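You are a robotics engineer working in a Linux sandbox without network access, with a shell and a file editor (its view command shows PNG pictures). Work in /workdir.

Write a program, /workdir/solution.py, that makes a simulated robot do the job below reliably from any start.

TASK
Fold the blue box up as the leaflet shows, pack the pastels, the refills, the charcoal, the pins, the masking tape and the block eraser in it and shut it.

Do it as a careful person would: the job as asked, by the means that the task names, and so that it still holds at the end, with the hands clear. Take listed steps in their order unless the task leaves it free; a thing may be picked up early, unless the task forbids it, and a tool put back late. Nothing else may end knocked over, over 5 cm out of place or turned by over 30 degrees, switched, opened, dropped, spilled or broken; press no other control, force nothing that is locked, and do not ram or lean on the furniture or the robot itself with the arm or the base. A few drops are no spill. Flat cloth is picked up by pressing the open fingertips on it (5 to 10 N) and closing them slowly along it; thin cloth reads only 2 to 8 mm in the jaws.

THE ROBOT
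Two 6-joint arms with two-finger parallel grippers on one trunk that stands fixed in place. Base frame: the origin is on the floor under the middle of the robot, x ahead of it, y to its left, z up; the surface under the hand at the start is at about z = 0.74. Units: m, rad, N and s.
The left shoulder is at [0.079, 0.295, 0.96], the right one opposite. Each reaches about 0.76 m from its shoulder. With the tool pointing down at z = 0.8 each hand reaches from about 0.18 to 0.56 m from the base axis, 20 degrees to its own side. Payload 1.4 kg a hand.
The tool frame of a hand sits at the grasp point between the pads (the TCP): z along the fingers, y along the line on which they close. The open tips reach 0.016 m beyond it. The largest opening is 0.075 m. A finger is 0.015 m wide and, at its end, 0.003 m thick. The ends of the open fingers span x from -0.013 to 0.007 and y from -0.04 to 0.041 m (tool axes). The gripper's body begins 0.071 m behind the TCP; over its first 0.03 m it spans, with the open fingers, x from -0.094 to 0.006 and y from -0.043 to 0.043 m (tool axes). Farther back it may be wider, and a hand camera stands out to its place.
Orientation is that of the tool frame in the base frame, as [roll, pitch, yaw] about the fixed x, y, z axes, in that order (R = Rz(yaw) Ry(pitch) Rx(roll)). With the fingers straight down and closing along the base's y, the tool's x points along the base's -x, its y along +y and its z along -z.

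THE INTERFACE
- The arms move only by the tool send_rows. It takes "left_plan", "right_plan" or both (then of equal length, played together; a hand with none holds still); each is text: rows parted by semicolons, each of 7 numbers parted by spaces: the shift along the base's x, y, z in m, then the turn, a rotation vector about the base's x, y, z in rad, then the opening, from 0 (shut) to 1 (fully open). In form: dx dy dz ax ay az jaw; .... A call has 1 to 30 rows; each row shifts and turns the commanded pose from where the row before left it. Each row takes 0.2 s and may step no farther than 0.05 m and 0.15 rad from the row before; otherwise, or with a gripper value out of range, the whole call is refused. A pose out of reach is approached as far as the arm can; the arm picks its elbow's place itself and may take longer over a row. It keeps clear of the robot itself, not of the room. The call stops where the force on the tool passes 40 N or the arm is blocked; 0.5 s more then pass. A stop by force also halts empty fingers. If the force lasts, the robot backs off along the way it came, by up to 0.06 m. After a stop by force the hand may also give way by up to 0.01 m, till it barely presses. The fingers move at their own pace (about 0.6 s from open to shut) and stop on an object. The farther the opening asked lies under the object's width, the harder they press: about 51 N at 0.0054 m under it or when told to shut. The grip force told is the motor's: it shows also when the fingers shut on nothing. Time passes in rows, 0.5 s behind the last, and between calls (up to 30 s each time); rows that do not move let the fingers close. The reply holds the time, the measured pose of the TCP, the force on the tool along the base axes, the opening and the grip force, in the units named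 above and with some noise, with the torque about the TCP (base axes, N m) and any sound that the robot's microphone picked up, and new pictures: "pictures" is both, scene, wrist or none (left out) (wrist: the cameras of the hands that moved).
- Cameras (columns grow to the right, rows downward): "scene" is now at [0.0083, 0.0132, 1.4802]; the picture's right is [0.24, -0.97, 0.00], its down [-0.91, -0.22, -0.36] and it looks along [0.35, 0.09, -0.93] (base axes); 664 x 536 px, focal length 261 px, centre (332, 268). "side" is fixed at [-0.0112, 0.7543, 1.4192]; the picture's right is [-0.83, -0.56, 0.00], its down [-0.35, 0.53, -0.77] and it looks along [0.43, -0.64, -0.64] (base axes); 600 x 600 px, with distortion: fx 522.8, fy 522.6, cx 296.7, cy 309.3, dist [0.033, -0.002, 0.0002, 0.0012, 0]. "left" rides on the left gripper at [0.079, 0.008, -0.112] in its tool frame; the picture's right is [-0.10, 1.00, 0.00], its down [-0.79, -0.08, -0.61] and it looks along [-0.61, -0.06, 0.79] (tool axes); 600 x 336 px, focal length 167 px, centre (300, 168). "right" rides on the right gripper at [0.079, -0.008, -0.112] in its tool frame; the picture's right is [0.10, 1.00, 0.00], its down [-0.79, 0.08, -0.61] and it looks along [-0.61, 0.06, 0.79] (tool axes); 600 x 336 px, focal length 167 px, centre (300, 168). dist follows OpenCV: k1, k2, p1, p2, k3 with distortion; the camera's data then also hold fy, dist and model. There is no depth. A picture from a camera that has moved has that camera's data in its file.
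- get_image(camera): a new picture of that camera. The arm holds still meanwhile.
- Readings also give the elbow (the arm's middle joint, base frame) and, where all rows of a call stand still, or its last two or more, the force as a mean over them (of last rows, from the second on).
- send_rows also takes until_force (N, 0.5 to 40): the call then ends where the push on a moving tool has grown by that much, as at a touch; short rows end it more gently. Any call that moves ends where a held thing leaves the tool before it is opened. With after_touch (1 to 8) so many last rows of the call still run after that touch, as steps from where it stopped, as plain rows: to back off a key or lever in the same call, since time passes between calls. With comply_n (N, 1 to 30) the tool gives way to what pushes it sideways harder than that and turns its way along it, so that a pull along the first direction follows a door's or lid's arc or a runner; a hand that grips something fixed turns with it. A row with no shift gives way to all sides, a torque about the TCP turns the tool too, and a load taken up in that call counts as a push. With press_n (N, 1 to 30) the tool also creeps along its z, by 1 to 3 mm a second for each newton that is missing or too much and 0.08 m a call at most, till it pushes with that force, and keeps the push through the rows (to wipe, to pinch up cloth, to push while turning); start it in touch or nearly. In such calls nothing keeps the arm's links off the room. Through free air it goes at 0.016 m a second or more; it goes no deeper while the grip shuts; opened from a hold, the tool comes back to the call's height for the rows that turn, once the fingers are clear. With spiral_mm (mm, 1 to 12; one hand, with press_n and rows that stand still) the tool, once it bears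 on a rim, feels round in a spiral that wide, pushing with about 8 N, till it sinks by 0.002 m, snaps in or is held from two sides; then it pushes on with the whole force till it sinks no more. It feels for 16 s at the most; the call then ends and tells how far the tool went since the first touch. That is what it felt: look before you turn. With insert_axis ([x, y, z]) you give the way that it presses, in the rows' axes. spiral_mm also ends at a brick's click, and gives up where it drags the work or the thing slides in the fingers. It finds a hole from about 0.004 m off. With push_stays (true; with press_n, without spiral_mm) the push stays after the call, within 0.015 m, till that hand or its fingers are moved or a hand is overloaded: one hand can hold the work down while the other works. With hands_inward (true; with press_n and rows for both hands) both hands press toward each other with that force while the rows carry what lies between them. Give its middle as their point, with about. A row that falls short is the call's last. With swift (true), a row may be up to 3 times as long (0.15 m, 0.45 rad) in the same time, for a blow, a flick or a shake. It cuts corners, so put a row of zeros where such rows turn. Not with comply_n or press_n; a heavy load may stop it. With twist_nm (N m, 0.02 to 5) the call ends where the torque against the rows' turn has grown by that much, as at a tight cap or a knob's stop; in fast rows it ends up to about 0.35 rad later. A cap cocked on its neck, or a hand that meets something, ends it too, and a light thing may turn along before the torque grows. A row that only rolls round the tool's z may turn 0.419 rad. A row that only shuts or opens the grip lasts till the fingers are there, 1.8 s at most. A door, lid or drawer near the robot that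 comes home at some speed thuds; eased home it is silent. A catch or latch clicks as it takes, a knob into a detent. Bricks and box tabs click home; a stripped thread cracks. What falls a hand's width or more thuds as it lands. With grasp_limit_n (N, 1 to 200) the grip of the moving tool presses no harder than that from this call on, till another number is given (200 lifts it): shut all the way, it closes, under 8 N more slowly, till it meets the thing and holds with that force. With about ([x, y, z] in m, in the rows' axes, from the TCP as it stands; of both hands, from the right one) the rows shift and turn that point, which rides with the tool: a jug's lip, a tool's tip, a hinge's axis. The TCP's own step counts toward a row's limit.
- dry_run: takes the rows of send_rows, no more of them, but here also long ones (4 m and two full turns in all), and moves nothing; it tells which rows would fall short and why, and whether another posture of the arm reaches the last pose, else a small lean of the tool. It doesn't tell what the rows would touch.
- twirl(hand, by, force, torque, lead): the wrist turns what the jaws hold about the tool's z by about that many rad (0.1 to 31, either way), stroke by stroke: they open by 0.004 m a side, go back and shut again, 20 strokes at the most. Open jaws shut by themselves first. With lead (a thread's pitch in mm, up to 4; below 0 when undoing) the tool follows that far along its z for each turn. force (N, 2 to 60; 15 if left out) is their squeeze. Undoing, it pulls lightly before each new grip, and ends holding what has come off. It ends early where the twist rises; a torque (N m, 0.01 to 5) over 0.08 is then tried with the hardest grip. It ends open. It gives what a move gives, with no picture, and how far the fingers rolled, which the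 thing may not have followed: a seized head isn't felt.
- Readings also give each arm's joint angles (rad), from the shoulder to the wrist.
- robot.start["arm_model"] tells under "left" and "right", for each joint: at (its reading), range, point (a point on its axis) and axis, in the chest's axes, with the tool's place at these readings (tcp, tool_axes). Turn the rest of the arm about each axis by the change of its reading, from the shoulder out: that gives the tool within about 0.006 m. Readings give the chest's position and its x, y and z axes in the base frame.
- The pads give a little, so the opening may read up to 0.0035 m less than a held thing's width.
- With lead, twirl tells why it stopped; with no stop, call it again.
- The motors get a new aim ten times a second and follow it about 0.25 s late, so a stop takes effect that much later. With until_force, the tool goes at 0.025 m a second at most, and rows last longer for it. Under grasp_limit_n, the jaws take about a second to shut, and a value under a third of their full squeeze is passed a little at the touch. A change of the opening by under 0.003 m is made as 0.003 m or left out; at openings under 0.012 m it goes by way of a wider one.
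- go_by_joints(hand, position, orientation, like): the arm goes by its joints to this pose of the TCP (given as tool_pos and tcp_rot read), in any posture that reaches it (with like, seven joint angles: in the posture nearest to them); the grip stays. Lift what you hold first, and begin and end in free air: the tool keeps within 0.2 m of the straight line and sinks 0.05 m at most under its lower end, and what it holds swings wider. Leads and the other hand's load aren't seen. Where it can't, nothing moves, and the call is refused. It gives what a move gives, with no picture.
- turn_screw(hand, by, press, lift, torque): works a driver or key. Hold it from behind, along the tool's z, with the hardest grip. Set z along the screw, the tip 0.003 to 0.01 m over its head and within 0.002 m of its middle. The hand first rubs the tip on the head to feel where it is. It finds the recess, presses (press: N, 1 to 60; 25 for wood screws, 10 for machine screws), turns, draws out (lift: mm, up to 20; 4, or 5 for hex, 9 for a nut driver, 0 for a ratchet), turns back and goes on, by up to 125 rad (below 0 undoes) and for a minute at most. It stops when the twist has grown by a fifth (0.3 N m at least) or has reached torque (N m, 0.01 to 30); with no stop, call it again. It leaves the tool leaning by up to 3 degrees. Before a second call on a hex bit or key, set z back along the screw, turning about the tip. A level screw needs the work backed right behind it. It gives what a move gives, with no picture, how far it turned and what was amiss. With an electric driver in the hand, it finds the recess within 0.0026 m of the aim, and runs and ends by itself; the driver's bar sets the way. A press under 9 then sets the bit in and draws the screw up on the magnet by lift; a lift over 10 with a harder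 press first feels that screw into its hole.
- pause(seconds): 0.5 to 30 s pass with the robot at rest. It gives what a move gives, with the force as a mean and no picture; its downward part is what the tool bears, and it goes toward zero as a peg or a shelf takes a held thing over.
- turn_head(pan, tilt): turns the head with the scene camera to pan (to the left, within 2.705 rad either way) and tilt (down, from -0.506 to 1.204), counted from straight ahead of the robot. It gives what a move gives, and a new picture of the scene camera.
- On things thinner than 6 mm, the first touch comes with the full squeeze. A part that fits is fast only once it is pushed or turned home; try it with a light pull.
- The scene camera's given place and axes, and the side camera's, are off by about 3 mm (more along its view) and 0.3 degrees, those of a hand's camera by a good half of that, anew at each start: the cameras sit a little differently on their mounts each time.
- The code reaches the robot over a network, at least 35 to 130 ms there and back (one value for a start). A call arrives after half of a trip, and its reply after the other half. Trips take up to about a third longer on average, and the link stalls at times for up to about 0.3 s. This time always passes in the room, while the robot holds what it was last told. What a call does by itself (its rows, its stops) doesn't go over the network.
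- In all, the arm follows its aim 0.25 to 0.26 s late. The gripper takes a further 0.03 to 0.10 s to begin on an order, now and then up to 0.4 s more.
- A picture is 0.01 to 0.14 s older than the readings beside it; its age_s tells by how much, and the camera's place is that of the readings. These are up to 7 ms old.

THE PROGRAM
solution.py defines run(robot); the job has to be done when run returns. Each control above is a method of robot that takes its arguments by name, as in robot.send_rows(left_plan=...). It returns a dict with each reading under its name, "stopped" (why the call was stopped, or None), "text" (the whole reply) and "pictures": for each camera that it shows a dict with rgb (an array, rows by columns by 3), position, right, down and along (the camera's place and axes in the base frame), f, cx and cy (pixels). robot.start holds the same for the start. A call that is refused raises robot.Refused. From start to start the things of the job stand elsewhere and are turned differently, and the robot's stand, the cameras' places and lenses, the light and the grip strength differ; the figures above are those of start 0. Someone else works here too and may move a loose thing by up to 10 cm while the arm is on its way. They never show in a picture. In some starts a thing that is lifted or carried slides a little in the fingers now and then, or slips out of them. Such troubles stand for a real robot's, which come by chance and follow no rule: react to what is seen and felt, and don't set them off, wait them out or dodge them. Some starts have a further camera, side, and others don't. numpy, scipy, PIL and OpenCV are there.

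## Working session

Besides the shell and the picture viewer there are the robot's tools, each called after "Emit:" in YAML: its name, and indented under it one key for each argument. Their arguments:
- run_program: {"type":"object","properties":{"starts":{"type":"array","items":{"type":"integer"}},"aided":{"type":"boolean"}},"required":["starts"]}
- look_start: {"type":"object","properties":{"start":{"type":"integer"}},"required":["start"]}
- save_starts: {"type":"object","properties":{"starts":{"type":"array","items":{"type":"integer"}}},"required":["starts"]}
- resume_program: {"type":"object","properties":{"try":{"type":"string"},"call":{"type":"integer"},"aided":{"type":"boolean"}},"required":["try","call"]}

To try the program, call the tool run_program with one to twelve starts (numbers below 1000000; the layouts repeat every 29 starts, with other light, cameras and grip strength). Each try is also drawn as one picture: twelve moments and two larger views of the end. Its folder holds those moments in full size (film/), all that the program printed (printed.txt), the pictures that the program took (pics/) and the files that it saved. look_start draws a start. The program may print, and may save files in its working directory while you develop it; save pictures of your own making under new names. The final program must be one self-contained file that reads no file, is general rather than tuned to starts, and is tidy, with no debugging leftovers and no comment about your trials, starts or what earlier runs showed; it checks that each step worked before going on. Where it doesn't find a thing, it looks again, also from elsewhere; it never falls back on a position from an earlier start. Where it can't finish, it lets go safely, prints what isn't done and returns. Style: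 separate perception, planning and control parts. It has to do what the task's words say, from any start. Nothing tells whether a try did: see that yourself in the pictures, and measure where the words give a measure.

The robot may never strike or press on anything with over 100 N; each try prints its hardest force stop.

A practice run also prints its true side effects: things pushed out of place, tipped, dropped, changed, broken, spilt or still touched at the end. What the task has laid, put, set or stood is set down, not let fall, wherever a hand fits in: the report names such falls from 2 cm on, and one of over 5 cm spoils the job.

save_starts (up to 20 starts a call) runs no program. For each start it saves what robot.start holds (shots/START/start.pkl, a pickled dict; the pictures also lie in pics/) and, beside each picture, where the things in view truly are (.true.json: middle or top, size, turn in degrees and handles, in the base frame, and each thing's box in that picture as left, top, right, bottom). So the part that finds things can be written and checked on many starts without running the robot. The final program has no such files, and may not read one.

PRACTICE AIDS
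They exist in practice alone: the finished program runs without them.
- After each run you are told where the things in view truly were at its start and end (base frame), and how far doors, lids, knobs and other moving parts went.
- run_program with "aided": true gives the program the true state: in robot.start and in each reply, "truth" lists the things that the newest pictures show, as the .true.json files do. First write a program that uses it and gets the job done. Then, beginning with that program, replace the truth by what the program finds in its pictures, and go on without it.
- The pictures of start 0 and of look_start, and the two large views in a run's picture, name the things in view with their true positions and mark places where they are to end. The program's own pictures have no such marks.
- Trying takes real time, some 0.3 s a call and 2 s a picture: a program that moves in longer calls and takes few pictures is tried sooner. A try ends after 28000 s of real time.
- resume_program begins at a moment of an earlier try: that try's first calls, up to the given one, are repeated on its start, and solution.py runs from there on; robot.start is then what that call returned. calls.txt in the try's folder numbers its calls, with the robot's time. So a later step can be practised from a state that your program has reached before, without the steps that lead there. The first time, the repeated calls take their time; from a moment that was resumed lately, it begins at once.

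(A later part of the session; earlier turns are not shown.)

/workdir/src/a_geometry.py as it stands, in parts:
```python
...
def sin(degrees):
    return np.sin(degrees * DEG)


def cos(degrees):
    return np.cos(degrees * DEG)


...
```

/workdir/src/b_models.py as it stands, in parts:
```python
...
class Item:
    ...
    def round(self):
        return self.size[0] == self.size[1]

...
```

```bash
cd /workdir; ls runs/117_start150 runs/117_start150/film | head -50; cat runs/117_start150/printed.txt | tail -5; grep -n "STEP\|step" runs/117_start150/trace.txt | head -40
```

```text
runs/117_start150:
calls.txt
film
film.png
log.pkl
pics
printed.txt
sag.pkl
solution.py
states.pkl
trace.txt

runs/117_start150/film:
00_0s.png
01_42s.png
02_108s.png
03_222s.png
04_349s.png
05_540s.png
06_745s.png
07_920s.png
08_1025s.png
09_1121s.png
10_1210s.png
11_1435s.png
| 0@12 pi:14 sw:88 | 1@46 pi:15 sw:84 sw:87 | 2@111 <l:85 sw:91 | 3@139 <l:88 | 4@145 tu:84 | 5@164 tu:85 | 6@185 tu:89 | 7@204 tu:89 | 8@223 pi:6 pi:16 cr:26/30,73/47,10/33 tu:88,103/79,7/100 pr:89 | 9@313 pi:20 sw:74 | 10@355 pi:18 sw:89 | 11@400 pi:18 sw:90 | 12@436 pas:+7-1 y0 pas:+5+0 y0 | 13@456 ref:+2-0 y0 | 14@475 cha:+5+0 y0 | 15@494 pin:-2-1 y0 | 16@512 mas:+6-2 y0 | 17@530 blo:-0+5 y4 | 18@551 <l:90 | 19@557 <l:90 | 20@560 blo:+0+4 y4 blo:+1-3 y6 | 21@572 li:13 pu:37 | 22@609 cl:94,87/94 pr:89/95 pr:93 | END@661 t=1435 cpu=128
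5:#12 STEP 0 raise the near side wall
18:#46 STEP 1 raise the far side wall
42:#111 STEP 2 check the near side wall
53:#139 STEP 3 check the far side wall
57:#145 STEP 4 turn in the near front ear
64:#164 STEP 5 turn in the far front ear
71:#185 STEP 6 turn in the near back ear
78:#204 STEP 7 turn in the far back ear
85:#223 STEP 8 lock the front wall
118:#313 STEP 9 fold the lid flap
134:#355 STEP 10 fold the near lid wing
151:#400 STEP 11 fold the far lid wing
165:#436 STEP 12 pack the pastels
182:#456 STEP 13 pack the refills
190:#475 STEP 14 pack the charcoal
198:#494 STEP 15 pack the pins
206:#512 STEP 16 pack the masking tape
214:#530 STEP 17 pack the block eraser
222:#551 STEP 18 check the near lid wing
226:#557 STEP 19 check the far lid wing
229:#560 STEP 20 check the contents
257:#572 STEP 21 raise the back wall
268:#609 STEP 22 shut the lid
```

```bash
cd /workdir; cat src/h_skills.py
```

```text
# ======================================================================================
# Skills
# ======================================================================================

def drag(cell, grip, goal):
    """Draw the flat blank over the table, in short strokes, since the fingers slip on it."""
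    cell.travel({hand: above.on(cell.box) for hand, above in zip(HANDS, grip.pair(HOVER))})
    cell.look("left")
    for hand, pressing in zip(HANDS, grip.pair()):
        cell.place(hand, pressing.shifted(z=7))
        cell.touch(hand, pressing)
    for _ in range(8):
        far = length(goal.corners() - cell.box.corners()).max()
        if far < 10:
            break
        aim, paths = cell.box.toward(goal, min(1.3, 75 / far)), {}
        cell.go_both([grip.pair(10)], dwell=1)
        cell.go_both([grip.pair(), grip.pair(press=6)], step=4)
        for hand, pressing in zip(HANDS, grip.pair(press=6)):
            start, end = pressing.on(cell.box), pressing.on(aim)
            way = apply(end.pose, TIP) - apply(start.pose, TIP)
            force = start.force + 3.5 * way / max(length(way), 1)
            paths[hand] = [pressing.on(cell.box.toward(aim, share))._replace(force=force)
                           for share in (0.02, 0.5, 1)] + [end, end.shifted(z=12)]
        cell.rig.move(paths, step=12)
        reached = cell.box.toward(aim, 0.66)
        cell.belief.expect_place((reached.x, reached.y, reached.yaw), 8)
        cell.go_both([grip.pair(HOVER)], dwell=1)
        cell.look("left", reaches=(24, 14, 7, 3))
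    cell.go_both([grip.pair(HOVER + 20)])


def slide(cell, grip, goal):
    """Move the box over the table by one of its walls."""
    hand = grip.hand
    cell.approach(hand, grip.pose(HOVER, 48))
    cell.place(hand, grip.pose(gap=48))
    if cell.shut(hand, grip.pose(), 25) > 14:
        raise Trouble("the wall is not between the fingers")
    path = [grip.pose().shifted(z=3).on(cell.box.toward(goal, share)) for share in np.linspace(0, 1, 6)]
    cell.rig.move({hand: path + [grip.pose().on(goal)]}, step=14, turn=0.05, dwell=1)
    cell.belief.expect_place((goal.x, goal.y, goal.yaw), 5)
    cell.release(hand, grip.pose(gap=40), grip.pose(HOVER + 15, 40))
    cell.look(hand)


def prepare(cell, ways, shapes=(), spots=(), press=23):
    """Choose a way, slide the box if there is no room for any, and hold it down."""
    least = 75 if cell.packed else -60 if cell.box.angles["front"] > 10 else -np.inf
    spots = [spot for spot in spots if spot[1] > least]
    for moves in range(4):
        plan = cell.planner.arrange(ways, shapes, spots, press, moves)
        if not plan.grip:
            break
        (drag if isinstance(plan.grip, Drag) else slide)(cell, plan.grip, plan.box)
    if plan.room < 0:
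        raise Trouble("the arms have no room for it")
    if plan.hold:
        cell.hold_down(OTHER[plan.way.hand], plan.hold)
    return plan.way


def shapes_with(cell, *changes):
    return [cell.box.angles] + [cell.box.folded(change).angles for change in changes]


def pinch_up(cell, name):
    way = prepare(cell, pinches(name, cell.box.angles))
    hand = way.hand
    cell.approach(hand, way.above())
    cell.place(hand, way.lowered(16), way.lowered(9))
    cell.touch(hand, way.lowered(CARD))
    cell.go(hand, way.lowered(CARD, way.PRESS), step=4)
    gap = cell.shut(hand, way.shut(), 15)
    inset = way.inset(cell.tool(hand), gap)
    cell.go(hand, *way.rolling(inset, gap), turn=0.14)
    cell.go(hand, *way.leaving(inset, gap, cell.rig.arms[hand].gap), sudden=True, grasp_limit_n=200)
    cell.belief.expect_angles({name: 15}, 8)


def sweep_over(cell, name, peak, seconds):
    if name in SIDES:
        spots = lattice((0, -40, 40), (50, -50, 0, 100, -100, 150))
    elif name == "flap":
        spots = lattice((0, -35, 35), (150, 100, 180))
    else:
        spots = lattice((0, -40, 40), (140, 100, 240, 50))
    way = prepare(cell, sweeps(name, cell.box.angles[name], peak),
                  shapes_with(cell, {name: 90}, {name: peak}), spots)
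    hand = way.hand
    cell.approach(hand, way.above())
    cell.place(hand, way.beside(14, 3))
    cell.go(hand, way.beside(8, 0), way.at_angle(way.angle), dwell=1)
    extra = 0
    for angles in way.stages():
        cell.go(hand, *(way.urged(angle, extra) for angle in angles), dwell=1)
        if "wing" in name and angles[-1] < 100:     # pushed so far from where it is held, the box gives way
            cell.belief.expect_angles({name: 80}, 10)
            cell.look(hand, 6, ranges={name: (30, 120, 10)})
            cell.go(hand, way.urged(angles[-1], extra), dwell=1)
        for _ in range(3):      # a finger that lags would slide down to the crease
            lag = way.lag(cell.tool(hand), angles[-1])
            if lag > 4:
                extra = min(extra + 0.3 * lag, 7)
                cell.go(hand, way.urged(angles[-1], extra), dwell=1)
    if seconds:
        cell.go(hand, way.urged(peak, extra), dwell=5 * seconds - 4)
    cell.go(hand, *way.leaving())
    cell.belief.expect_angles({name: 0.57 * peak}, 8)


def turn_ear(cell, name, peak):
    side, end = np.sign(PANELS[name].hinge)
    spots = lattice((0, -50 * side, 50 * side), (40, 100, 150, 200) if end < 0 else (-40, -100, 170, 220))
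    way = prepare(cell, ear_turns(name, cell.box.angles, peak),
                  shapes_with(cell, *({name: angle} for angle in (45, 90, 120, peak))), spots, 20)
    hand = way.hand
    cell.approach(hand, way.around(HOVER))
    cell.place(hand, way.around())
    cell.shut(hand, way.pose(way.first, 0), 40)
    cell.go(hand, *way.turning(way.first, peak), dwell=20)
    cell.go(hand, *way.turning(peak, 90))
    cell.release(hand, way.pose(90, 22), way.pose(90, 22, HOVER))
    cell.belief.expect_angles({name: 0.57 * peak}, 8)


STRIP_HOLDS = lattice((0, -40, 40), (35, 50, 62))      # on the floor, which else would tip up


def strip_angles(cell):
    return tuple(cell.box.angles[name] for name in STRIP)


def crack_strip(cell):
    way = prepare(cell, cracks(strip_angles(cell)), shapes_with(cell), STRIP_HOLDS)
    hand, approach, over = way.hand, way.approach(), (16, 8, 104)
    cell.approach(hand, approach[0])
    cell.place(hand, approach[1])
    cell.go(hand, *approach[2:], step=12, dwell=1)
    if not 0.7 < cell.shut(hand, way.along(way.taken, way.HELD), 200) < 6:
        raise Trouble("the inner wall is not between the fingers")
    cell.go(hand, *way.bending(way.taken, over, way.HELD, 250), dwell=5)
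    cell.go(hand, *way.bending(over, way.FLATTENED, way.HELD + 2, -100))
    cell.go(hand, *way.regripping(), step=14)
    for lap in (-9, -6.5, -4):
        cell.go(hand, way.along(way.UPRIGHT, lap, 12, -60), sudden=True, dwell=2)
        short = way.beyond(cell.tool(hand)) - lap
        if abs(short) > 1:
            cell.go(hand, way.along(way.UPRIGHT, lap - short, 12, -60), dwell=1)
        cell.shut(hand, way.along(way.UPRIGHT, lap, 0, 0), 200)
        cell.go(hand, *way.bending(way.UPRIGHT, way.LEANING, lap, 380), dwell=1)
        if way.bend(cell.tool(hand)) > 20:
            break
        cell.go(hand, *way.bending(way.LEANING, way.UPRIGHT, lap, 0))
    else:
        raise Trouble("the wall top does not bend")
    cell.go(hand, *way.bending(way.LEANING, (45, 75, 0), lap, 300),
            *way.bending((45, 75, 0), (16, 112, 0), lap, 250), dwell=15)
    cell.go(hand, *way.bending((16, 112, 0), (76, 48, 0), lap, 30))
    cell.release(hand, *(way.along((60, 55, 0), beyond, 25).opened(37) for beyond in (lap, 55)))
    cell.belief.expect_angles(dict(zip(STRIP, (42, 50, 25))), 5)


def tuck_strip(cell):
    shapes = shapes_with(cell, *(dict(zip(STRIP, (90, angle, angle))) for angle in (45, 90)))
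    way = prepare(cell, tucks(), shapes, STRIP_HOLDS, 18)
    hand = way.hand
    if is_upright(cell.box.angles):
        cell.approach(hand, way.clamp(86).opened(37))
        cell.place(hand, way.clamp(14).opened(37))
    else:
        cell.rig.clicks = 0
        cell.approach(hand, way.start().shifted(0, -10, 50))
        cell.place(hand, way.start())
        cell.go(hand, *way.raising(), step=12)
        cell.go(hand, *way.rolling(), step=12, dwell=2)
    for ease in (1, 0.3, 1.7):      # eased, the fingers slide down and draw the tabs into their slots
        gap = cell.shut(hand, way.clamp(18), 200)
        if gap > 12.5:
            raise Trouble("the inner wall does not come home")
        eased = way.clamp(10, 18).opened(gap - ease)
        cell.go(hand, eased.shifted(z=10), eased.shifted(z=14), sudden=True, dwell=3)
        cell.sink(hand, eased)
        if cell.rig.clicks >= 2:
            break
        cell.release(hand, way.clamp(18), way.clamp(18))
    cell.release(hand, way.clamp(18).opened(37), way.clamp(86).opened(37))


def press_home(cell, v, force):
    """Press on the top of the box, which has to go down to the height of its walls."""
    way = prepare(cell, presses(v))
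    cell.approach(way.hand, way.pose(HOVER + 25))
    cell.place(way.hand, way.pose(68))
    cell.sink(way.hand, way.pose(50, 6))
    cell.sink(way.hand, way.pose(press=force))
    height = apply(cell.tool(way.hand), TIP)[2]
    cell.go(way.hand, way.pose(68), way.pose(HOVER + 25), step=20)
    if height > 58:
        raise Trouble("something is in the way")


def hold_front_wall(cell, way, moment=0):
    cell.approach("right", way.holding(HOVER + 12, 35))
    cell.place("right", way.holding(gap=35))
    if not 4 < cell.shut("right", way.holding(), 200) < 14:
        raise Trouble("the front wall is not between the fingers")
    cell.hold("right", way.holding(force=(0, -8), moment=moment))


def lift_lid(cell):
    way = prepare(cell, lid_ways(LidLift, cell.box.angles, (25, 15, 35)))
    hold_front_wall(cell, way, 500)
    cell.approach("left", way.pose(way.back, 75, 30))
    cell.place("left", way.pose(way.back, gap=30))
    cell.shut("left", way.pose(way.back), 25)
    cell.go("left", *(way.pose(back, lift=1.3) for back in np.linspace(way.back, 50, 8)[1:]), dwell=3)
    cell.go("left", *map(way.pose, (41, 32, 24)))
    cell.release("left", way.pose(24, gap=30), way.pose(24, 65, 30))
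    cell.belief.expect_angles({"back": 14, "flap": way.flap - 3}, 8)


def push_lid_up(cell):
    way = prepare(cell, lid_ways(LidPush, cell.box.angles, (25, 15, 35)))
    hold_front_wall(cell, way, 300)
    cell.approach("left", way.keys()[0])
    cell.place("left", way.pose(way.back, 40))
    cell.go("left", *(way.pose(back, push=1.3) for back in np.linspace(way.back, 94, 10)), dwell=15)
    cell.go("left", *map(way.pose, (80, 65, 50)), way.pose(48, 34), way.keys()[-1])
    cell.belief.expect_angles({"back": 39}, 8)


def close_lid(cell):
    way = prepare(cell, lid_ways(LidClose, cell.box.angles, (0, 10)))
    hold_front_wall(cell, way)
    cell.approach("left", way.start())
    cell.place("left", way.spanning(way.back, way.lid, out=12))
    cell.holds.clear()
    cell.go_both(way.raising(), step=15)
    cell.go_both(way.handing_over(), dwell=1)
    cell.go_both(way.lowering(), step=10, dwell=1)
    cell.place("right", *way.withdrawing())
    cell.belief.expect_angles({"back": 88, "lid": way.AJAR, "flap": way.flap}, 4)
    cell.look("right", 6, ranges={"lid": (36, 84, 8)})
    if cell.box.angles["lid"] < way.AJAR - 16:
        raise Trouble("the lid has met something")
    way = replace(way, flap=cell.box.angles["flap"])
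    cell.go_both([way.ready()], dwell=1)
    for hand in HANDS:
        cell.rig.settle(hand)
    cell.go_both(way.tucking(), step=8, dwell=1)
    cell.go_both(way.pressing(), step=10, dwell=1)
    cell.go_both([(way.spanning(90, 90).shifted(0, 15, 30).opened(OPEN), way.pointing((-110, 90)))])
    cell.belief.expect_angles({"back": 89, "lid": 91, "flap": 88}, 5)


def come_over(cell, item, sure):
    """Bring a hand right over an item.  Returns the way to stow it, with the grasp where the item lies."""
    for _ in range(3):
        ways = cell.planner.stows(item, cell.spots)
        if not ways:
            raise Trouble(f"no hand gets at the {item.name}")
        way, planned = prepare(cell, ways), cell.spots[item]
        cell.park(OTHER[way.hand])
        cell.travel({way.hand: replace(way.grasp, spot=planned).above().on(cell.box)})
        if not cell.see_item(cell.view(way.hand), item, planned) and not sure:
            break
        if max(offset(item, cell.spots[item], planned)) < 15:
            return replace(way, grasp=replace(way.grasp, spot=cell.spots[item]))
    raise Trouble(f"no sign of the {item.name}")


def fetch(cell, item, grasp, sure):
    """Take an item up.  Returns the gap of the fingers on it."""
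    hand, around = grasp.hand, grasp.pose(grasp.spare)
    cell.place(hand, around.shifted(z=HOVER - 20), around.shifted(z=20))
    if item in cell.loose and not sure:
        seen = locate_item(cell.view(hand), item, cell.ground, cell.loose[item])
        if seen is not None and (abs(invert(cell.loose[item]) @ seen)[:2, 3] > (16, grasp.spare / 2 + 2)).any():
            raise Trouble(f"the {item.name} is no longer between the fingers")
    cell.go(hand, around, step=8, dwell=1)
    if apply(cell.tool(hand), TIP)[2] > apply(around.pose, TIP)[2] + 5:
        raise Trouble("a finger has landed on something")
    cell.go(hand, grasp.pose(4), dwell=1)
    cell.go(hand, grasp.pose(4).opened(0), sudden=True, dwell=5, grasp_limit_n=15)
    gap = cell.rig.arms[hand].gap
    if not item.size[2] - 5 < gap < grasp.width + 6:
        raise Trouble(f"the fingers have no proper hold of the {item.name}")
    cell.go(hand, grasp.pose(4).opened(0).shifted(z=HOVER), step=18, carrying=True)
    return gap


def set_down(cell, hand, waypoint, gap):
    """Lower what the fingers hold at this gap, and let go of it."""
    held = waypoint.opened(0)
    cell.place(hand, held.shifted(z=HOVER - 15), held.shifted(z=24), step=18, carrying=True)
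    if cell.rig.arms[hand].gap < gap - 6:
        raise Slipped("the fingers are empty")
    cell.go(hand, held, step=6, dwell=2)
    cell.release(hand, waypoint)
    cell.go(hand, waypoint.shifted(z=25), waypoint.shifted(z=HOVER - 12), waypoint.shifted(z=HOVER).opened(OPEN),
            step=18, dwell=2)


def stow(cell, item, sure):
    """Sure: its spot has been seen twice, so glare in the hand's camera is no reason to stop."""
    way = come_over(cell, item, sure)
    hand, arm = way.hand, cell.rig.arms[way.hand]
    if item in cell.packed and is_stowed(item, cell.packed[item], cell.packed):
        return
    gap = fetch(cell, item, way.grasp, sure)
    try:
        cell.approach(hand, way.pose(HOVER).opened(0), carrying=True)
        set_down(cell, hand, way.pose(), gap)
    except Trouble:
        if arm.opening == 0 and arm.gap > gap - 6:
            cell.travel({hand: way.grasp.pose(7).shifted(z=HOVER).opened(0).on(cell.box)})
            set_down(cell, hand, way.grasp.pose(7), gap)
        raise
    if not cell.see_item(cell.look(hand), item, item.home):
        raise Trouble(f"no sign of the {item.name}")
```

```bash
cd /workdir; sed -n 206,290p runs/117_start150/trace.txt | cut -c1-230
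```

```text
#512 STEP 16 pack the masking tape
#515 Stow  room 20 hand=left cost=1 turn=0 tilt=10 grasp 0 t0 r0 s22  
#517   item l masking tape 430,323,745 y0 true 429,323,745 y91 t0
#519   item l masking tape 430,322,745 y0 true 429,323,745 y91 t0
#525   see stow:2788 l 198/202 box 388,-74,6 (err -0.3,0.2,0.2) 
#530   see stow:2795 l 201/202 box 387,-75,6 (err -0.8,-1.0,0.1) 
#530   item l masking tape 405,-39,742 y0 in 22,33 y-6 true 398,-39,751 y96 t26
#530 => @515 stow masking tape +6-2 y0
#530 STEP 17 pack the block eraser
#533 Stow  room 20 hand=right cost=1 turn=90 tilt=10 grasp 270 t0 r0 s22  
#535   item r block eraser 405,-368,742 y34 true 404,-368,745 y31 t0
#538   item r block eraser 405,-368,742 y34 true 404,-368,745 y31 t0
#544   see stow:2788 r 164/178 box 386,-73,6 (err -1.6,1.1,0.4) !nfe=84/90 
#551   see stow:2795 r 175/184 box 387,-73,6 (err -0.8,1.0,0.3) !nfe=84/90 
#551   item r block eraser 433,-106,742 y10 in 42,-38 y4 true 434,-113,743 y-176 t0
#551 => @533 stow block eraser -0+5 y4
#551 STEP 18 check the near lid wing
#554   see measure:2396 l 173/212 box 388,-73,6 (err -0.1,1.2,0.3) nw=88/89 s0.50
#557   see measure:2396 l+r 249/300 box 388,-74,6 (err 0.1,0.5,0.4) nw=90/89 s0.55
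#557 => @551 <lambda> () box 388,-74,6 (err 0.1,0.5,0.4) nw=90/89
#557 STEP 19 check the far lid wing
#560   see measure:2396 l 186/201 box 389,-73,6 (err 0.5,0.6,0.1) fw=90/88 s1.00
#560 => @557 <lambda> () box 389,-73,6 (err 0.5,0.6,0.1) fw=90/88
#560 STEP 20 check the contents
#562   see look_inside:2435 l 161/166 box 387,-74,6 (err -0.7,-0.3,0.5) 
#562   item l pastels 344,-55,742 y6 in -41,24 y-0 true 343,-54,742 y-174 t0
#562   item l refills 433,-86,742 y6 in 44,-17 y-0 true 431,-87,743 y6 t0
#562   item l charcoal 351,-106,742 y6 in -40,-27 y-0 true 350,-105,743 y6 t0
#562   item l pins 443,-46,742 y0 in 59,22 y-6 true 442,-45,742 y29 t0
#562   item l masking tape 404,-41,742 y0 in 21,31 y-6 true 398,-39,751 y96 t26
#562   item l block eraser 437,-117,742 y-0 in 44,-48 y-6 true 434,-113,743 y-176 t0
#562 Stow  room 20 hand=right cost=11 turn=90 tilt=10 grasp 90 t0 r-4 s10  
#565   item r block eraser 434,-108,742 y10 in 42,-39 y4 true 434,-113,743 y-176 t0
#565 => @562 stow block eraser +0+4 y4
#568   see look_inside:2435 l 157/164 box 387,-75,6 (err -0.6,-0.8,0.4) !nfe=84/90 
#568   item l pastels 343,-54,742 y6 in -42,26 y-0 true 343,-54,742 y-174 t0
#568   item l refills 432,-86,742 y4 in 43,-16 y-2 true 431,-87,743 y6 t0
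#568   item l charcoal 351,-105,742 y6 in -40,-26 y-0 true 350,-105,743 y6 t0
#568   item l pins 442,-45,742 y0 in 58,23 y-6 true 442,-45,742 y29 t0
#568   item l masking tape 404,-40,742 y0 in 21,32 y-6 true 398,-39,751 y96 t26
#568   item l block eraser 436,-116,742 y-0 in 44,-46 y-6 true 434,-113,743 y-176 t0
#568 Stow  room 20 hand=left cost=12 turn=270 tilt=30 grasp 270 t20 r8 s10  
#570   item l block eraser 435,-116,742 y-0 in 43,-46 y-6 true 434,-113,743 y-176 t0
#570 => @568 stow block eraser +1-3 y6
#572   see look_inside:2435 l 165/171 box 388,-75,6 (err -0.3,-1.2,0.4) !nfe=84/90 
#572   item l pastels 344,-55,742 y6 in -41,24 y-0 true 343,-54,742 y-174 t0
#572   item l refills 432,-87,742 y4 in 43,-17 y-2 true 431,-87,743 y6 t0
#572   item l charcoal 351,-107,742 y6 in -40,-27 y-0 true 350,-105,743 y6 t0
#572   item l pins 443,-46,742 y0 in 59,22 y-6 true 442,-45,742 y29 t0
#572   item l masking tape 405,-42,742 y0 in 21,31 y-6 true 398,-39,751 y96 t26
#572   item l block eraser 437,-117,742 y4 in 45,-47 y-2 true 434,-113,743 y-176 t0
#572 STEP 21 raise the back wall
#572 LidLift  room 20 hand=left cost=0 tilt=25   
#575   see hold_front_wall:2679 r 215/222 box 388,-75,6 (err -0.3,-1.1,0.2) !nfe=83/90 !ffe=84/90 
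#581   see lift_lid:2689 l 123/131 box 388,-75,6 (err 0.3,1.5,0.1) !nfe=83/90 !ffe=84/90 
#592   see measure:2396 l 204/211 box 386,-77,6 (err -2.0,-0.3,0.2) bac=13/13 s1.00
#592 => @572 lift_lid () box 386,-77,6 (err -2.0,-0.3,0.2) bac=13/13
#592 LidPush  room 20 hand=left cost=0 tilt=25   
#595   see hold_front_wall:2679 r 242/248 box 388,-78,6 (err 0.3,-0.8,0.5) !top=93/85 !nfe=82/90 !ffe=84/90 
#601   see push_lid_up:2701 l 122/136 box 386,-75,6 (err -2.2,2.7,0.4) !top=93/85 !inn=91/96 !nfe=82/90 !ffe=84/90 
#609   see measure:2396 l 401/420 box 387,-78,6 (err -0.5,1.5,-0.0) bac=37/38 s1.00
#609 => @592 push_lid_up () box 387,-78,6 (err -0.5,1.5,-0.0) bac=37/38
#609 STEP 22 shut the lid
#609 LidClose  room 20 hand=left cost=0 tilt=0   
#612   see hold_front_wall:2679 r 213/219 box 388,-80,6 (err -0.3,-1.1,-0.0) !top=92/84 !nfe=82/90 !ffe=84/90 
#618   see close_lid:2711 l 68/69 box 387,-83,5 (err -0.7,-2.7,-0.6) !top=92/84 !inn=91/97 !nfe=82/90 !ffe=84/90 
#627   see close_lid:2719 r 163/210 box 390,-81,5 (err -0.7,1.8,-0.5) !top=92/82 !inn=91/97 lid=69/66 s0.61
#637   see measure:2396 r 209/232 box 391,-85,4 (err 0.1,-0.7,-0.6) !top=92/82 !inn=91/97 bac=94 lid=87/94 !nfe=83/90 !ffe=85/90 s1.00 s1.00
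#637 => @609 close_lid () box 391,-85,4 (err 0.1,-0.7,-0.6) !top=92/82 !inn=91/97 bac=94 lid=87/94 !nfe=83/90 !ffe=85/90
#637 Press  room 20 hand=right cost=0 tilt=0   
#639   see press_home:2668 r 279/280 box 390,-85,4 (err -0.6,-0.5,-0.6) !top=92/82 !inn=91/97 !nfe=83/90 
#645   sink press_home:2670 tip 2,-51,46.9 F 3 G 42 g 0.0 top=82.1 inn=96.9 lid=93.7
#646   sink press_home:2671 tip 1,-52,42.2 F 3 G 41 g 0.0 top=82.1 inn=96.9 lid=94.8
#649   see measure:2396 r 326/345 box 391,-84,5 (err -0.0,0.2,-0.1) !top=90/82 !inn=91/97 lid=89/95 !nfe=84/90 !ffe=85/90 s1.00
#649 => @637 press_home (-52, 10) box 391,-84,5 (err -0.0,0.2,-0.1) !top=90/82 !inn=91/97 lid=89/95 !nfe=84/90 !ffe=85/90
#649 Press  room 20 hand=right cost=0 tilt=0   
#651   see press_home:2668 r 267/267 box 389,-82,5 (err -1.9,1.9,-0.2) !top=90/82 !inn=91/97 !lid=89/95 !nfe=84/90 !ffe=85/90 
#657   sink press_home:2670 tip 1,-69,48.7 F 5 G 43 g 0.0 top=82.1 inn=96.9 lid=94.7
#658   sink press_home:2671 tip -0,-70,44.6 F 24 G 42 g 0.0 top=93.8 inn=86.7 lid=92.8
#661   see measure:2396 r 253/255 box 390,-82,5 (err -1.3,2.2,-0.1) lid=93/92 s0.99
#661 => @649 press_home (-69, 24) box 390,-82,5 (err -1.3,2.2,-0.1) lid=93/92
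```

View /workdir/runs/117_start150/film.png

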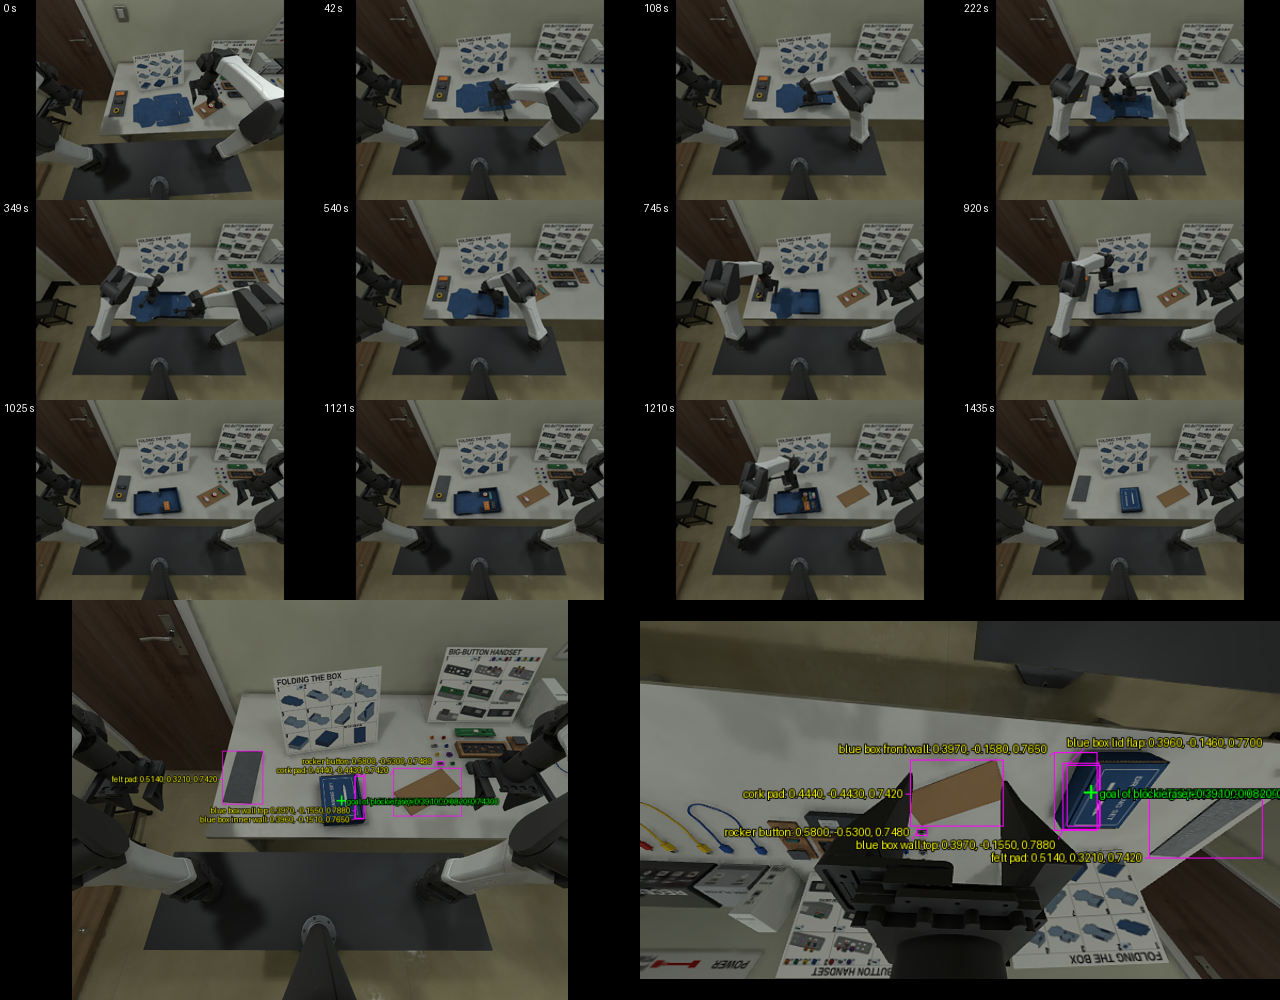

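```bash
cd /workdir; cat src/b_models.py | sed -n 150,279p; cat src/d_items.py
```

```text
        "top": Panel("front", (0, -121.2), -90, mirrored([(93.6, -127.9), (93.6, -121.2)])),
        "inner": Panel("top", (0, -127.9), -90, mirrored([
            (36, -172.6), (37.5, -175.4), (68.5, -175.4), (70, -172.6), (90.5, -172.6),
            (93.6, -127.9)])),
        "back": Panel("floor", (0, 74.1), 90, mirrored([(96.4, 74.1), (96.4, 122)])),
        "lid": Panel("back", (0, 121.2), 90, mirrored([(92.5, 121.2), (92.5, 259.2)])),
        "flap": Panel("lid", (0, 259.2), 90, mirrored([(87, 259.2), (75, 297.5)]))}
    for side, sign, outward in (("near", -1, 180), ("far", 1, 0)):
        for name, parent, hinge, way, outline in (
                (side, "floor", (96.4, 0), outward,
                 [(96.4, -71.5), (143.4, -71.5), (143.4, 71.5), (96.4, 71.5)]),
                (side + " front ear", side, (120, -70.8), -90,
                 [(99.6, -130), (131, -130), (141.5, -110.5), (141.5, -70.8), (99.6, -70.8)]),
                (side + " back ear", side, (120, 70.5), 90,
                 [(99.6, 70.5), (141.5, 70.5), (141.5, 105), (131, 125), (99.6, 125)]),
                (side + " wing", "lid", (92, 203), outward,
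                 [(92, 127), (98.5, 128), (105, 132), (112, 139), (121, 151.5), (131, 169),
                  (131, 237), (92, 252)])):
            panels[name] = Panel(parent, (sign * hinge[0], hinge[1]), way,
                                 [(sign * u, v) for u, v in outline][::sign])
    return panels


PANELS = blank_panels()
CREASES = [name for name in PANELS if name != "floor"]
SIDES = ("near", "far")
STRIP = ("front", "top", "inner")       # the three panels of the double front wall


def lineage(name):
    """The creases that carry a panel."""
    return [] if name == "floor" else [name] + lineage(PANELS[name].parent)


def panel_frames(angles):
    """For each panel the motion from the flat blank to where it is."""
    frames = {"floor": np.eye(4)}
    for name in CREASES:
        panel = PANELS[name]
        fold = np.r_[ZERO, panel.axis * angles.get(name, 0) * DEG]
        frames[name] = frames[panel.parent] @ twisted(fold, np.r_[panel.hinge, CARD / 2])
    return frames


def crease_moment(name, angle, rest):
    """The moment (N mm) that holds a crease at an angle beyond where it rests."""
    per_mm = np.interp(angle, [45, 86, 120, 160], [1.7, 1.25, 1.0, 0.9])
    return PANELS[name].width * per_mm * np.clip((angle - rest) / 25, 0, 1)


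@dataclass(frozen=True)
class Box:
    x: float
    y: float
    yaw: float
    angles: dict

    @property
    def pose(self):
        return frame(about(Z, self.yaw), (self.x, self.y, TABLE))

    def folded(self, angles):
        return replace(self, angles={**self.angles, **angles})

    def placed(self, x, y, yaw):
        return replace(self, x=x, y=y, yaw=yaw)

    def toward(self, other, share):
        return self.placed(*(a + share * (b - a) for a, b in
                             ((self.x, other.x), (self.y, other.y), (self.yaw, other.yaw))))

    def corners(self):
        """The corners of all panels, in the base frame."""
        frames = panel_frames(self.angles)
        return np.vstack([apply(self.pose @ frames[name], [(*p, 0) for p in panel.outline])
                          for name, panel in PANELS.items()])



@dataclass(frozen=True)
class Item:
    """A thing to pack.  Its spot is the pose of the middle of its underside, x along its length."""
    name: str
    size: tuple         # length, width, height
    slot: tuple         # where it goes on the floor of the box, its length along u
    colour: tuple       # against the white of the table
    pattern: str        # of its top: "print", "brand", "label", "core", "sleeve" or "plain"

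    @property
    def round(self):
        return self.size[0] == self.size[1]

    @property
    def home(self):
        return frame(origin=(*self.slot, CARD))

    @property
    def overturned(self):
        """As it may come to lie after a fall."""
        long, wide, high = self.size
        on_side = replace(self, size=(long, high, wide), pattern=self.pattern.replace("print", "brand"))
        return [on_side] * (not self.round) + [replace(self, pattern="plain")] * (self.pattern in ("print", "label"))

    def outside(self, x, y):
        """How far points lie outside its outline."""
        if self.round:
            return np.hypot(x, y) - self.size[0] / 2
        return np.maximum(abs(x) - self.size[0] / 2, abs(y) - self.size[1] / 2)

    def paint(self, x, y):
        """The light that its top gives off, which is the square of what a picture reads."""
        off, across = self.outside(x, y), y / self.size[1]
        if self.pattern == "print":     # a thin border and two lines of text
            text = 0.38 * (abs(across - 0.135) < 3.9 / self.size[1]) + 0.19 * (abs(across + 0.26) < 0.08)
            ink = 0.7 * ramp(abs(off + self.size[1] / 12), 1, 0) + text * (abs(x) < 0.375 * self.size[0])
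        else:
            ink = {"brand": 0.35 * (abs(across) < 0.22) * (abs(x) < 0.35 * self.size[0]), "label": off < -3.7,
                   "core": off < -8.5, "sleeve": abs(x + 6.5) < 15, "plain": 0 * off}[self.pattern]
        plain = np.square(self.colour)
        return plain + ink[..., None] * ((0.02 if self.pattern == "core" else 1) - plain)


# The slots leave room for the fingers, and along the walls for the lid's wings and flap.
ITEMS = [
    Item("pastels", (72, 40, 17), (-46, 26), (0.93, 0.48, 0.1), "print"),
    Item("refills", (70, 20, 16), (42, -16), (0.24, 0.56, 0.56), "print"),
    Item("charcoal", (68, 28, 16), (-42, -27), (0.14, 0.14, 0.14), "print"),
    Item("pins", (40, 40, 17), (62, 25), (0.75, 0.15, 0.13), "label"),
    Item("masking tape", (41, 41, 18), (16, 35), (0.95, 0.8, 0.18), "core"),
    Item("block eraser", (52, 22, 16), (42, -43), (1.0, 0.62, 0.77), "sleeve")]

# ---- the items -----------------------------------------------------------------------

ITEM_REACH = 54                                     # from the middle of a template to its border
VIVID = (2 * np.eye(3) - 1 / 3).astype(np.float32)  # makes hue count more than brightness
LEAST_LIKENESS = {"print": 0.3, "brand": 0.3, "core": 0.2, "label": 0.55, "sleeve": 0.55, "plain": 0.5}


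def tones(colour, unshade):
    """Colours as they are compared.  Unshaded, they look alike in the light and in a hand's shadow."""
    return (colour * 0.6 / (colour.mean(2, keepdims=True) + 0.1) if unshade else colour) @ VIVID


def item_template(item, yaw, foot, sigma, step, unshade):
    """An item on a map at the height of its top, where its foot shows shifted.

    For each pixel: what comes from the item, the share of the ground, and two weights: one for
    the match, one for the band that tells the ground's colour.
    """
    grid = np.mgrid[-ITEM_REACH:ITEM_REACH + 1, -ITEM_REACH:ITEM_REACH + 1].astype(np.float32)
    turn = about(Z, -yaw)[:2, :2].astype(np.float32)
    x, y = np.tensordot(turn, grid, 1)
    shifts = np.linspace(0, turn @ foot, 5)
    off = np.array([item.outside(x - dx, y - dy) for dx, dy in shifts])[..., None]
    top, whole = off[0], off.min(0)
    flank = 0.01 + 0.3 * item.paint(x - shifts[2, 0], np.full_like(y, item.size[1]))
    light = np.where(top < 0, item.paint(x, y), flank) * (whole < 0)
    light, share = np.split(blur(np.dstack([light, whole < 0]).astype(np.float32), sigma)[::step, ::step], [3], 2)
    weight = (0.85 * ramp(top, 2, -1) + 0.15 * ramp(whole, 8, 5))[::step, ::step]
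    band = ramp(abs(whole - 5), 3, 1)[::step, ::step]
    own = share * tones(np.sqrt(light / (share + 1e-4)), unshade)
    return own, 1 - share, weight / weight.sum(), band / band.sum()


def weighed(image, kernel):
    """The weighted sums, channel by channel, for each place where the kernel fits in the image."""
    layers = cv2.split(image)
    kernels = itertools.cycle(cv2.split(kernel.astype(np.float32)))
    return np.dstack([cv2.matchTemplate(layer, next(kernels), cv2.TM_CCORR) for layer in layers])


def likeness(seen, free, template):
    """For each place the share of the picture's variance that the item, on plain ground, accounts for."""
    light, clear, weight, band = template
    ground, power = weighed(seen, band), weighed(length(seen) ** 2, weight)[..., 0]
    bare = power + (ground * (ground * (weight * clear ** 2).sum() - 2 * weighed(seen, weight * clear))).sum(2)
    cross = (weighed(seen, weight * light) - ground * (weight * clear * light).sum((0, 1))).sum(2)
    own = (weight * light ** 2).sum()
    gain = np.clip(cross / own, 0.5, 1.4)
    misfit = bare - 2 * gain * cross + gain ** 2 * own
    variance = power - length(weighed(seen, weight)) ** 2
    return (variance - misfit) / (variance + 0.002) * ramp(weighed(free, weight)[..., 0], 0.4, 0.8)


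def match_item(view, item, unshade, centre, level, reach, step, yaws):
    """(score, spot) of each fair match within reach of a centre."""
    height, soft = level + item.size[2], 1.5 + step / 2
    xs, ys = centre[:, None] + np.arange(-reach - ITEM_REACH, reach + ITEM_REACH + 1)
    seen, free = (np.sqrt(blur(from_above(image ** 2, view.camera, xs, ys, height), soft)[::step, ::step])
                  for image in (view.colour, view.free))
    ray = np.r_[centre, height] - view.camera.pose[:3, 3]
    foot = ray[:2] * item.size[2] / (ray[2] - item.size[2])
    sigma = np.hypot(soft, 0.75 * length(ray) / view.camera.focal)
    yaws = [0] if item.round else yaws
    scores = np.array([likeness(tones(seen, unshade), free, item_template(item, yaw, foot, sigma, step, unshade))
                       for yaw in yaws])
    best = scores.max(0)
    return [(best[row, column], frame(about(Z, yaws[scores[:, row, column].argmax()]),
                                      (*(centre + step * np.array([row, column]) - reach), level)))
            for row, column in np.argwhere((best == cv2.dilate(best, np.ones((9, 9)))) & (best > 0.05))]


def locate_item(view, item, ground, near=None, credible=lambda spot: True):
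    """The spot of an item, anywhere on the table or near an expected one; None if it doesn't show."""
    def worth(match):
        return match[0] * (1 if near is None else 1 + 0.4 * ramp(length(match[1][:2, 3] - near[:2, 3]), 40, 15))

    def matches(lying, unshade):
        rough = [match for centre in centres
                 for match in match_item(view, lying, unshade, centre, TABLE + 4, 141, 3, range(0, 360, 12))
                 if credible(match[1])]
        return [match for _, spot in sorted(rough, key=worth)[-4:]
                for match in match_item(view, lying, unshade, spot[:2, 3], ground.level(spot[:2, 3]), 9, 1,
                                        heading(spot[:2, 0]) + lattice((0, 180), range(-8, 9, 2)).sum(1))]

    centres = lattice((340, 620), range(-560, 561, 280)) if near is None else [near[:2, 3]]
    for lying in [item] + item.overturned:
        found = matches(lying, False) + (matches(lying, True) if view.name in HANDS else [])
        if found and max(map(worth, found)) > LEAST_LIKENESS[lying.pattern]:
            spot = max(found, key=worth)[1]
            return spot if near is None or spot[:3, 0] @ near[:3, 0] > 0 else spot @ frame(about(Z, 180))
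    return None


def has_changed(view, earlier, spot):
    """Whether a place looks different in two pictures."""
    xs, ys = spot[:2, 3, None] + np.arange(-12, 13, 2)
    now, then = (blur(from_above(v.colour, v.camera, xs, ys, spot[2, 3] + 10), 1.5) for v in (view, earlier))
    return length(now - then).mean() > 0.09
```

```bash
cd /workdir; grep -n "class \|^def " src/e_planning.py; awk '/^class Grasp/,/^class Grip|^class Drag|^class Plan/' src/e_planning.py | head -150
```

```text
5:class Waypoint(NamedTuple):
30:def hand_at(point, yaw=0, tilt=0, roll=0, gap=0, force=ZERO, at=TIP, moment=ZERO):
43:class Way:
70:class Straddle(Way):
85:class Pinch(Straddle):
138:class Sweep(Straddle):
193:class EarTurn(Way):
224:def is_raised(strip):
228:def strip_point(angles, beyond):
236:class Crack(Way):
308:class Tuck(Way):
349:class Press(Way):
362:class WallGrip(Way):
380:class Drag(Way):
400:def lid_point(back, lid, along, flap=0, down=0, out=0):
408:class LidWay(Way):
425:class LidLift(LidWay):
441:class LidPush(LidWay):
456:class LidClose(LidWay):
537:class Grasp(Way):
567:class Stow(Way):
581:def lid_ways(kind, angles, tilts):
586:def pinches(name, angles):
595:def sweeps(name, angle, peak):
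601:def ear_turns(name, angles, peak):
607:def cracks(angles):
611:def tucks():
615:def presses(v):
619:def grips_to_slide(box):
628:def is_upright(angles):
633:def is_inside(spot):
637:def offset(item, spot, other):
643:def is_clear(item, spot):
649:def is_stowed(item, spot, packed):
664:def slabs(shapes):
676:def off_card(points, found, radii=0):
681:def off_things(waypoint, found):
687:def off_trunk(balls):
692:def apart(balls, others):
698:def poses_of(waypoints):
703:class Plan:
712:class Planner:
class Grasp(Way):
    """Takes an item from above.  Spare: by how much the fingers open wider than it."""
    item: Item
    spot: np.ndarray
    turn: float
    tilt: float
    roll: float
    spare: float
    MIDDLE = (-1.5, 0, 12)

    @property
    def width(self):
        return self.item.size[0 if self.turn % 180 else 1]

    def pose(self, spare):
        """A rolled hand goes lower, so that its upper finger gets hold as well."""
        gap = min(self.width + spare, OPEN)
        waypoint = hand_at(ZERO, self.turn, self.tilt, self.roll, gap, at=self.MIDDLE)
        tips = apply(waypoint.pose, np.r_[finger_points(gap, 1, [0]), finger_points(gap, -1, [0])])
        lift = np.clip(8 - self.width * abs(sin(self.roll)), 0, 4.5) - tips[:, 2].min()
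        return waypoint._replace(pose=self.spot @ waypoint.shifted(z=lift).pose)

    def above(self):
        return self.pose(OPEN).shifted(z=HOVER - 12)

    def keys(self):
        return [self.above(), self.pose(self.spare)]


@dataclass
class Stow(Way):
    """Sets a grasped item down in its slot; one that hangs askew pivots flat between the pads."""
    grasp: Grasp
    turn: float
    tilt: float

    def pose(self, height=0, spare=7):
        lying = replace(self.grasp, spot=self.grasp.item.home, turn=self.turn, tilt=self.tilt, roll=0)
        return lying.pose(spare).shifted(z=height)

    def keys(self):
        return [self.pose(HOVER), self.pose()]


def lid_ways(kind, angles, tilts):
    return [kind("left", abs(tilt - tilts[0]) / 2, angles["back"], angles["lid"], angles["flap"], tilt)
            for tilt in tilts]


def pinches(name, angles):
    """A rolled hand comes low, so it had better lean away from the panels that stand."""
    stride, found = PANELS[name].width / 4 if name in SIDES else 15, slabs([angles])
    ways = [Pinch(hand, 2 * abs(k) + 44 - roll, name, max(angles[name], 0), k * stride, sense, roll)
            for hand in HANDS for k in (0, -1, 1) for sense in (1, -1) for roll in (44, 37)]
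    gaps = [off_card(apply(way.rolling(way.INSET, way.span)[-1].pose, PALM), found) for way in ways]
    return [replace(way, cost=way.cost + max(24 - gap, 0)) for way, gap in zip(ways, gaps)]


def sweeps(name, angle, peak):
    stride = PANELS[name].width / 4 if name in SIDES else 15
    return [Sweep(hand, abs(k) + tilt / 10, name, angle, k * stride, sense, tilt, peak)
            for hand in HANDS for k in (0, -1, 1) for sense in (1, -1) for tilt in (0, 12, 25)]


def ear_turns(name, angles, peak):
    angle, wall = angles[name], angles[PANELS[name].parent]
    return [EarTurn(hand, lead / 8, name, angle, wall, max(angle, 0) + lead, peak)
            for hand in HANDS for lead in range(0, 49, 8)]


def cracks(angles):
    return [Crack(hand, tilt / 2, angles, tilt) for hand in HANDS for tilt in (0, 10)]


def tucks():
    return [Tuck(hand, abs(tilt - 10) / 4, tilt) for hand in HANDS for tilt in (10, 0, 20)]


def presses(v):
    return [Press(hand, tilt / 2, v, tilt) for hand in HANDS for tilt in (0, 10)]


def grips_to_slide(box):
    names = [side for side in SIDES if box.angles[side] > 72] + ["front"] * is_upright(box.angles)
    if not names:
        return [Drag("left", abs(offset + 30) / 20, offset, -box.yaw / 2) for offset in (-60, -30, 0, 30)]
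    return [WallGrip(hand, abs(offset) / 20 + tilt / 10 + 3 * (name in SIDES), name, offset, sense, tilt)
            for name in names for hand in HANDS for offset in (0, -35, 35) for sense in (1, -1)
            for tilt in (0, 15)]


def is_upright(angles):
    """Left to itself, the front wall stands only with its inner wall down."""
    return bool(angles["front"] > 83)


def is_inside(spot):
    return bool((abs(spot[:2, 3]) < (95, 70)).all())


def offset(item, spot, other):
    """By how much an item has shifted and turned between two spots."""
    turn = 0 if item.round else abs(wrap(heading(spot[:2, 0]) - heading(other[:2, 0]), 180))
    return length(spot[:2, 3] - other[:2, 3]), turn


def is_clear(item, spot):
    """Whether an item in the box leaves room for the lid's wings and flap."""
    extent = np.full(2, item.size[0] / 2) if item.round else abs(spot[:2, :2]) @ item.size[:2] / 2
    return bool((abs(spot[:2, 3] - (0, 1.5)) + extent < (86.5, 61.5)).all())


def is_stowed(item, spot, packed):
    """Whether it leaves room as well for the items that are not packed yet."""
    points = lattice(*(np.linspace(-size / 2, size / 2, 21) for size in item.size[:2]), [0])
    points = apply(spot, points[item.outside(*points.T[:2]) < 0.1])[:, :2]
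    return is_clear(item, spot) and all(
        abs(spot[1, 3] - item.slot[1]) < 7 and other.outside(*(points - other.slot).T).min() > 0
        for other in ITEMS if other not in packed)


# ---- room ----------------------------------------------------------------------------

AMPLE = 20          # clearance beyond which more is no better
NO_ROOM = -99.0


def slabs(shapes):
    """The panels that stand off the table in any of these shapes: (frames, centres, half sizes)."""
    found = []
    for angles in shapes:
        for name, fold in panel_frames(angles).items():
            if fold[2, 2] < 0.98 or fold[2, 3] > 6 or name == "flap":
                corners = np.array(PANELS[name].outline)
                found.append((invert(fold), np.r_[corners.min(0) + corners.max(0), CARD] / 2,
                              np.r_[np.ptp(corners, axis=0), CARD] / 2))
    return found


def off_card(points, found, radii=0):
    return np.min([(length(np.maximum(abs(apply(fold, points) - centre) - half, 0)) - radii).min(-1)
                   for fold, centre, half in found], axis=0)


def off_things(waypoint, found):
    """How near the hand comes to any of these slabs."""
    fingers = [finger_points(waypoint.gap, side, range(0, 73, 4)) for side in (1, -1)]
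    return off_card(apply(waypoint.pose, np.vstack([HAND_BODY] + fingers)), found)
```

```bash
cd /workdir; python3 - <<'P'
import glob,re,numpy as np,collections
slots={'pastels':(-46,26),'refills':(42,-16),'charcoal':(-42,-27),'pins':(62,25),'masking tape':(16,35),'block eraser':(42,-43)}
res=collections.defaultdict(list)
for f in sorted(glob.glob('runs/1[01]*_start*/trace.txt'))+sorted(glob.glob('runs/09*_start*/trace.txt')):
    box=None; first={}
    for l in open(f):
        m=re.search(r'box (-?\d+),(-?\d+),(-?\d+) \(err (\S+),(\S+),(\S+)\)',l)
        if m:
            v=list(map(float,m.groups())); box=(v[0]-v[3],v[1]-v[4],v[2]-v[5])
        m=re.search(r'item [lrs] (.+?) -?\d+,-?\d+,\d+ y\S+ in (-?\d+),(-?\d+) y\S+ true (-?\d+),(-?\d+),(\d+) y(\S+) t(\d+)',l)
        if m and box and m.group(1) not in first:
            n=m.group(1); x,y=float(m.group(4))-box[0],float(m.group(5))-box[1]; a=np.radians(box[2])
            u,v=x*np.cos(a)+y*np.sin(a),-x*np.sin(a)+y*np.cos(a)
            first[n]=1
            res[n].append((u-slots[n][0],v-slots[n][1],float(m.group(2))-u,float(m.group(3))-v,int(m.group(8)),f.split('/')[1]))
for n,r in res.items():
    a=np.array([x[:5] for x in r]); ok=(abs(a[:,:2])<25).all(1)
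    print(n,len(a),'true-slot mean',a[ok,:2].mean(0).round(1),'sd',a[ok,:2].std(0).round(1),'meas err mean',a[ok,2:4].mean(0).round(1),'sd',a[ok,2:4].std(0).round(1),'tilted',[(x[5],x[4]) for x in r if x[4]>8])
P
grep -n "charcoal" runs/117_start175/trace.txt | cut -c1-170
```

```text
pastels 34 true-slot mean [ 0.1 -0.7] sd [2.1 1.3] meas err mean [2.3 0.4] sd [2.1 0.7] tilted []
refills 34 true-slot mean [-0.1 -1. ] sd [1.4 1.2] meas err mean [1.6 1.1] sd [1.3 0.7] tilted []
charcoal 34 true-slot mean [ 1.3 -0.4] sd [3.5 1.6] meas err mean [ 2.8 -0.5] sd [1.4 0.9] tilted []
pins 34 true-slot mean [-4.3 -1. ] sd [2.8 1.4] meas err mean [2.  0.6] sd [1.  0.9] tilted []
masking tape 34 true-slot mean [-0.3  0.1] sd [1.6 1.3] meas err mean [2.4 0.4] sd [1.9 0.9] tilted [('106_start118', 26), ('108_start148', 25), ('117_start150', 26), ('117_start174', 24)]
block eraser 34 true-slot mean [ 0.9 -0.1] sd [1.6 3.1] meas err mean [-0.4  2.5] sd [1.1 2.8] tilted []
188:#490   item s charcoal 432,292,745 y82 true 432,296,745 y82 t0
207:#524 STEP 14 pack the charcoal
209:#529   item l charcoal 429,281,745 y78 true 432,296,745 y82 t0
210:#532   item l charcoal 431,290,745 y82 true 432,296,745 y82 t0
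213:#543   item l charcoal 332,-130,742 y-4 in -27,-27 y-0 true 333,-126,743 y-3 t0
214:#543 => @527 stow charcoal +15+0 y0
249:#609   item l charcoal 330,-130,742 y-4 in -31,-25 y-0 true 334,-127,743 y-3 t0
```

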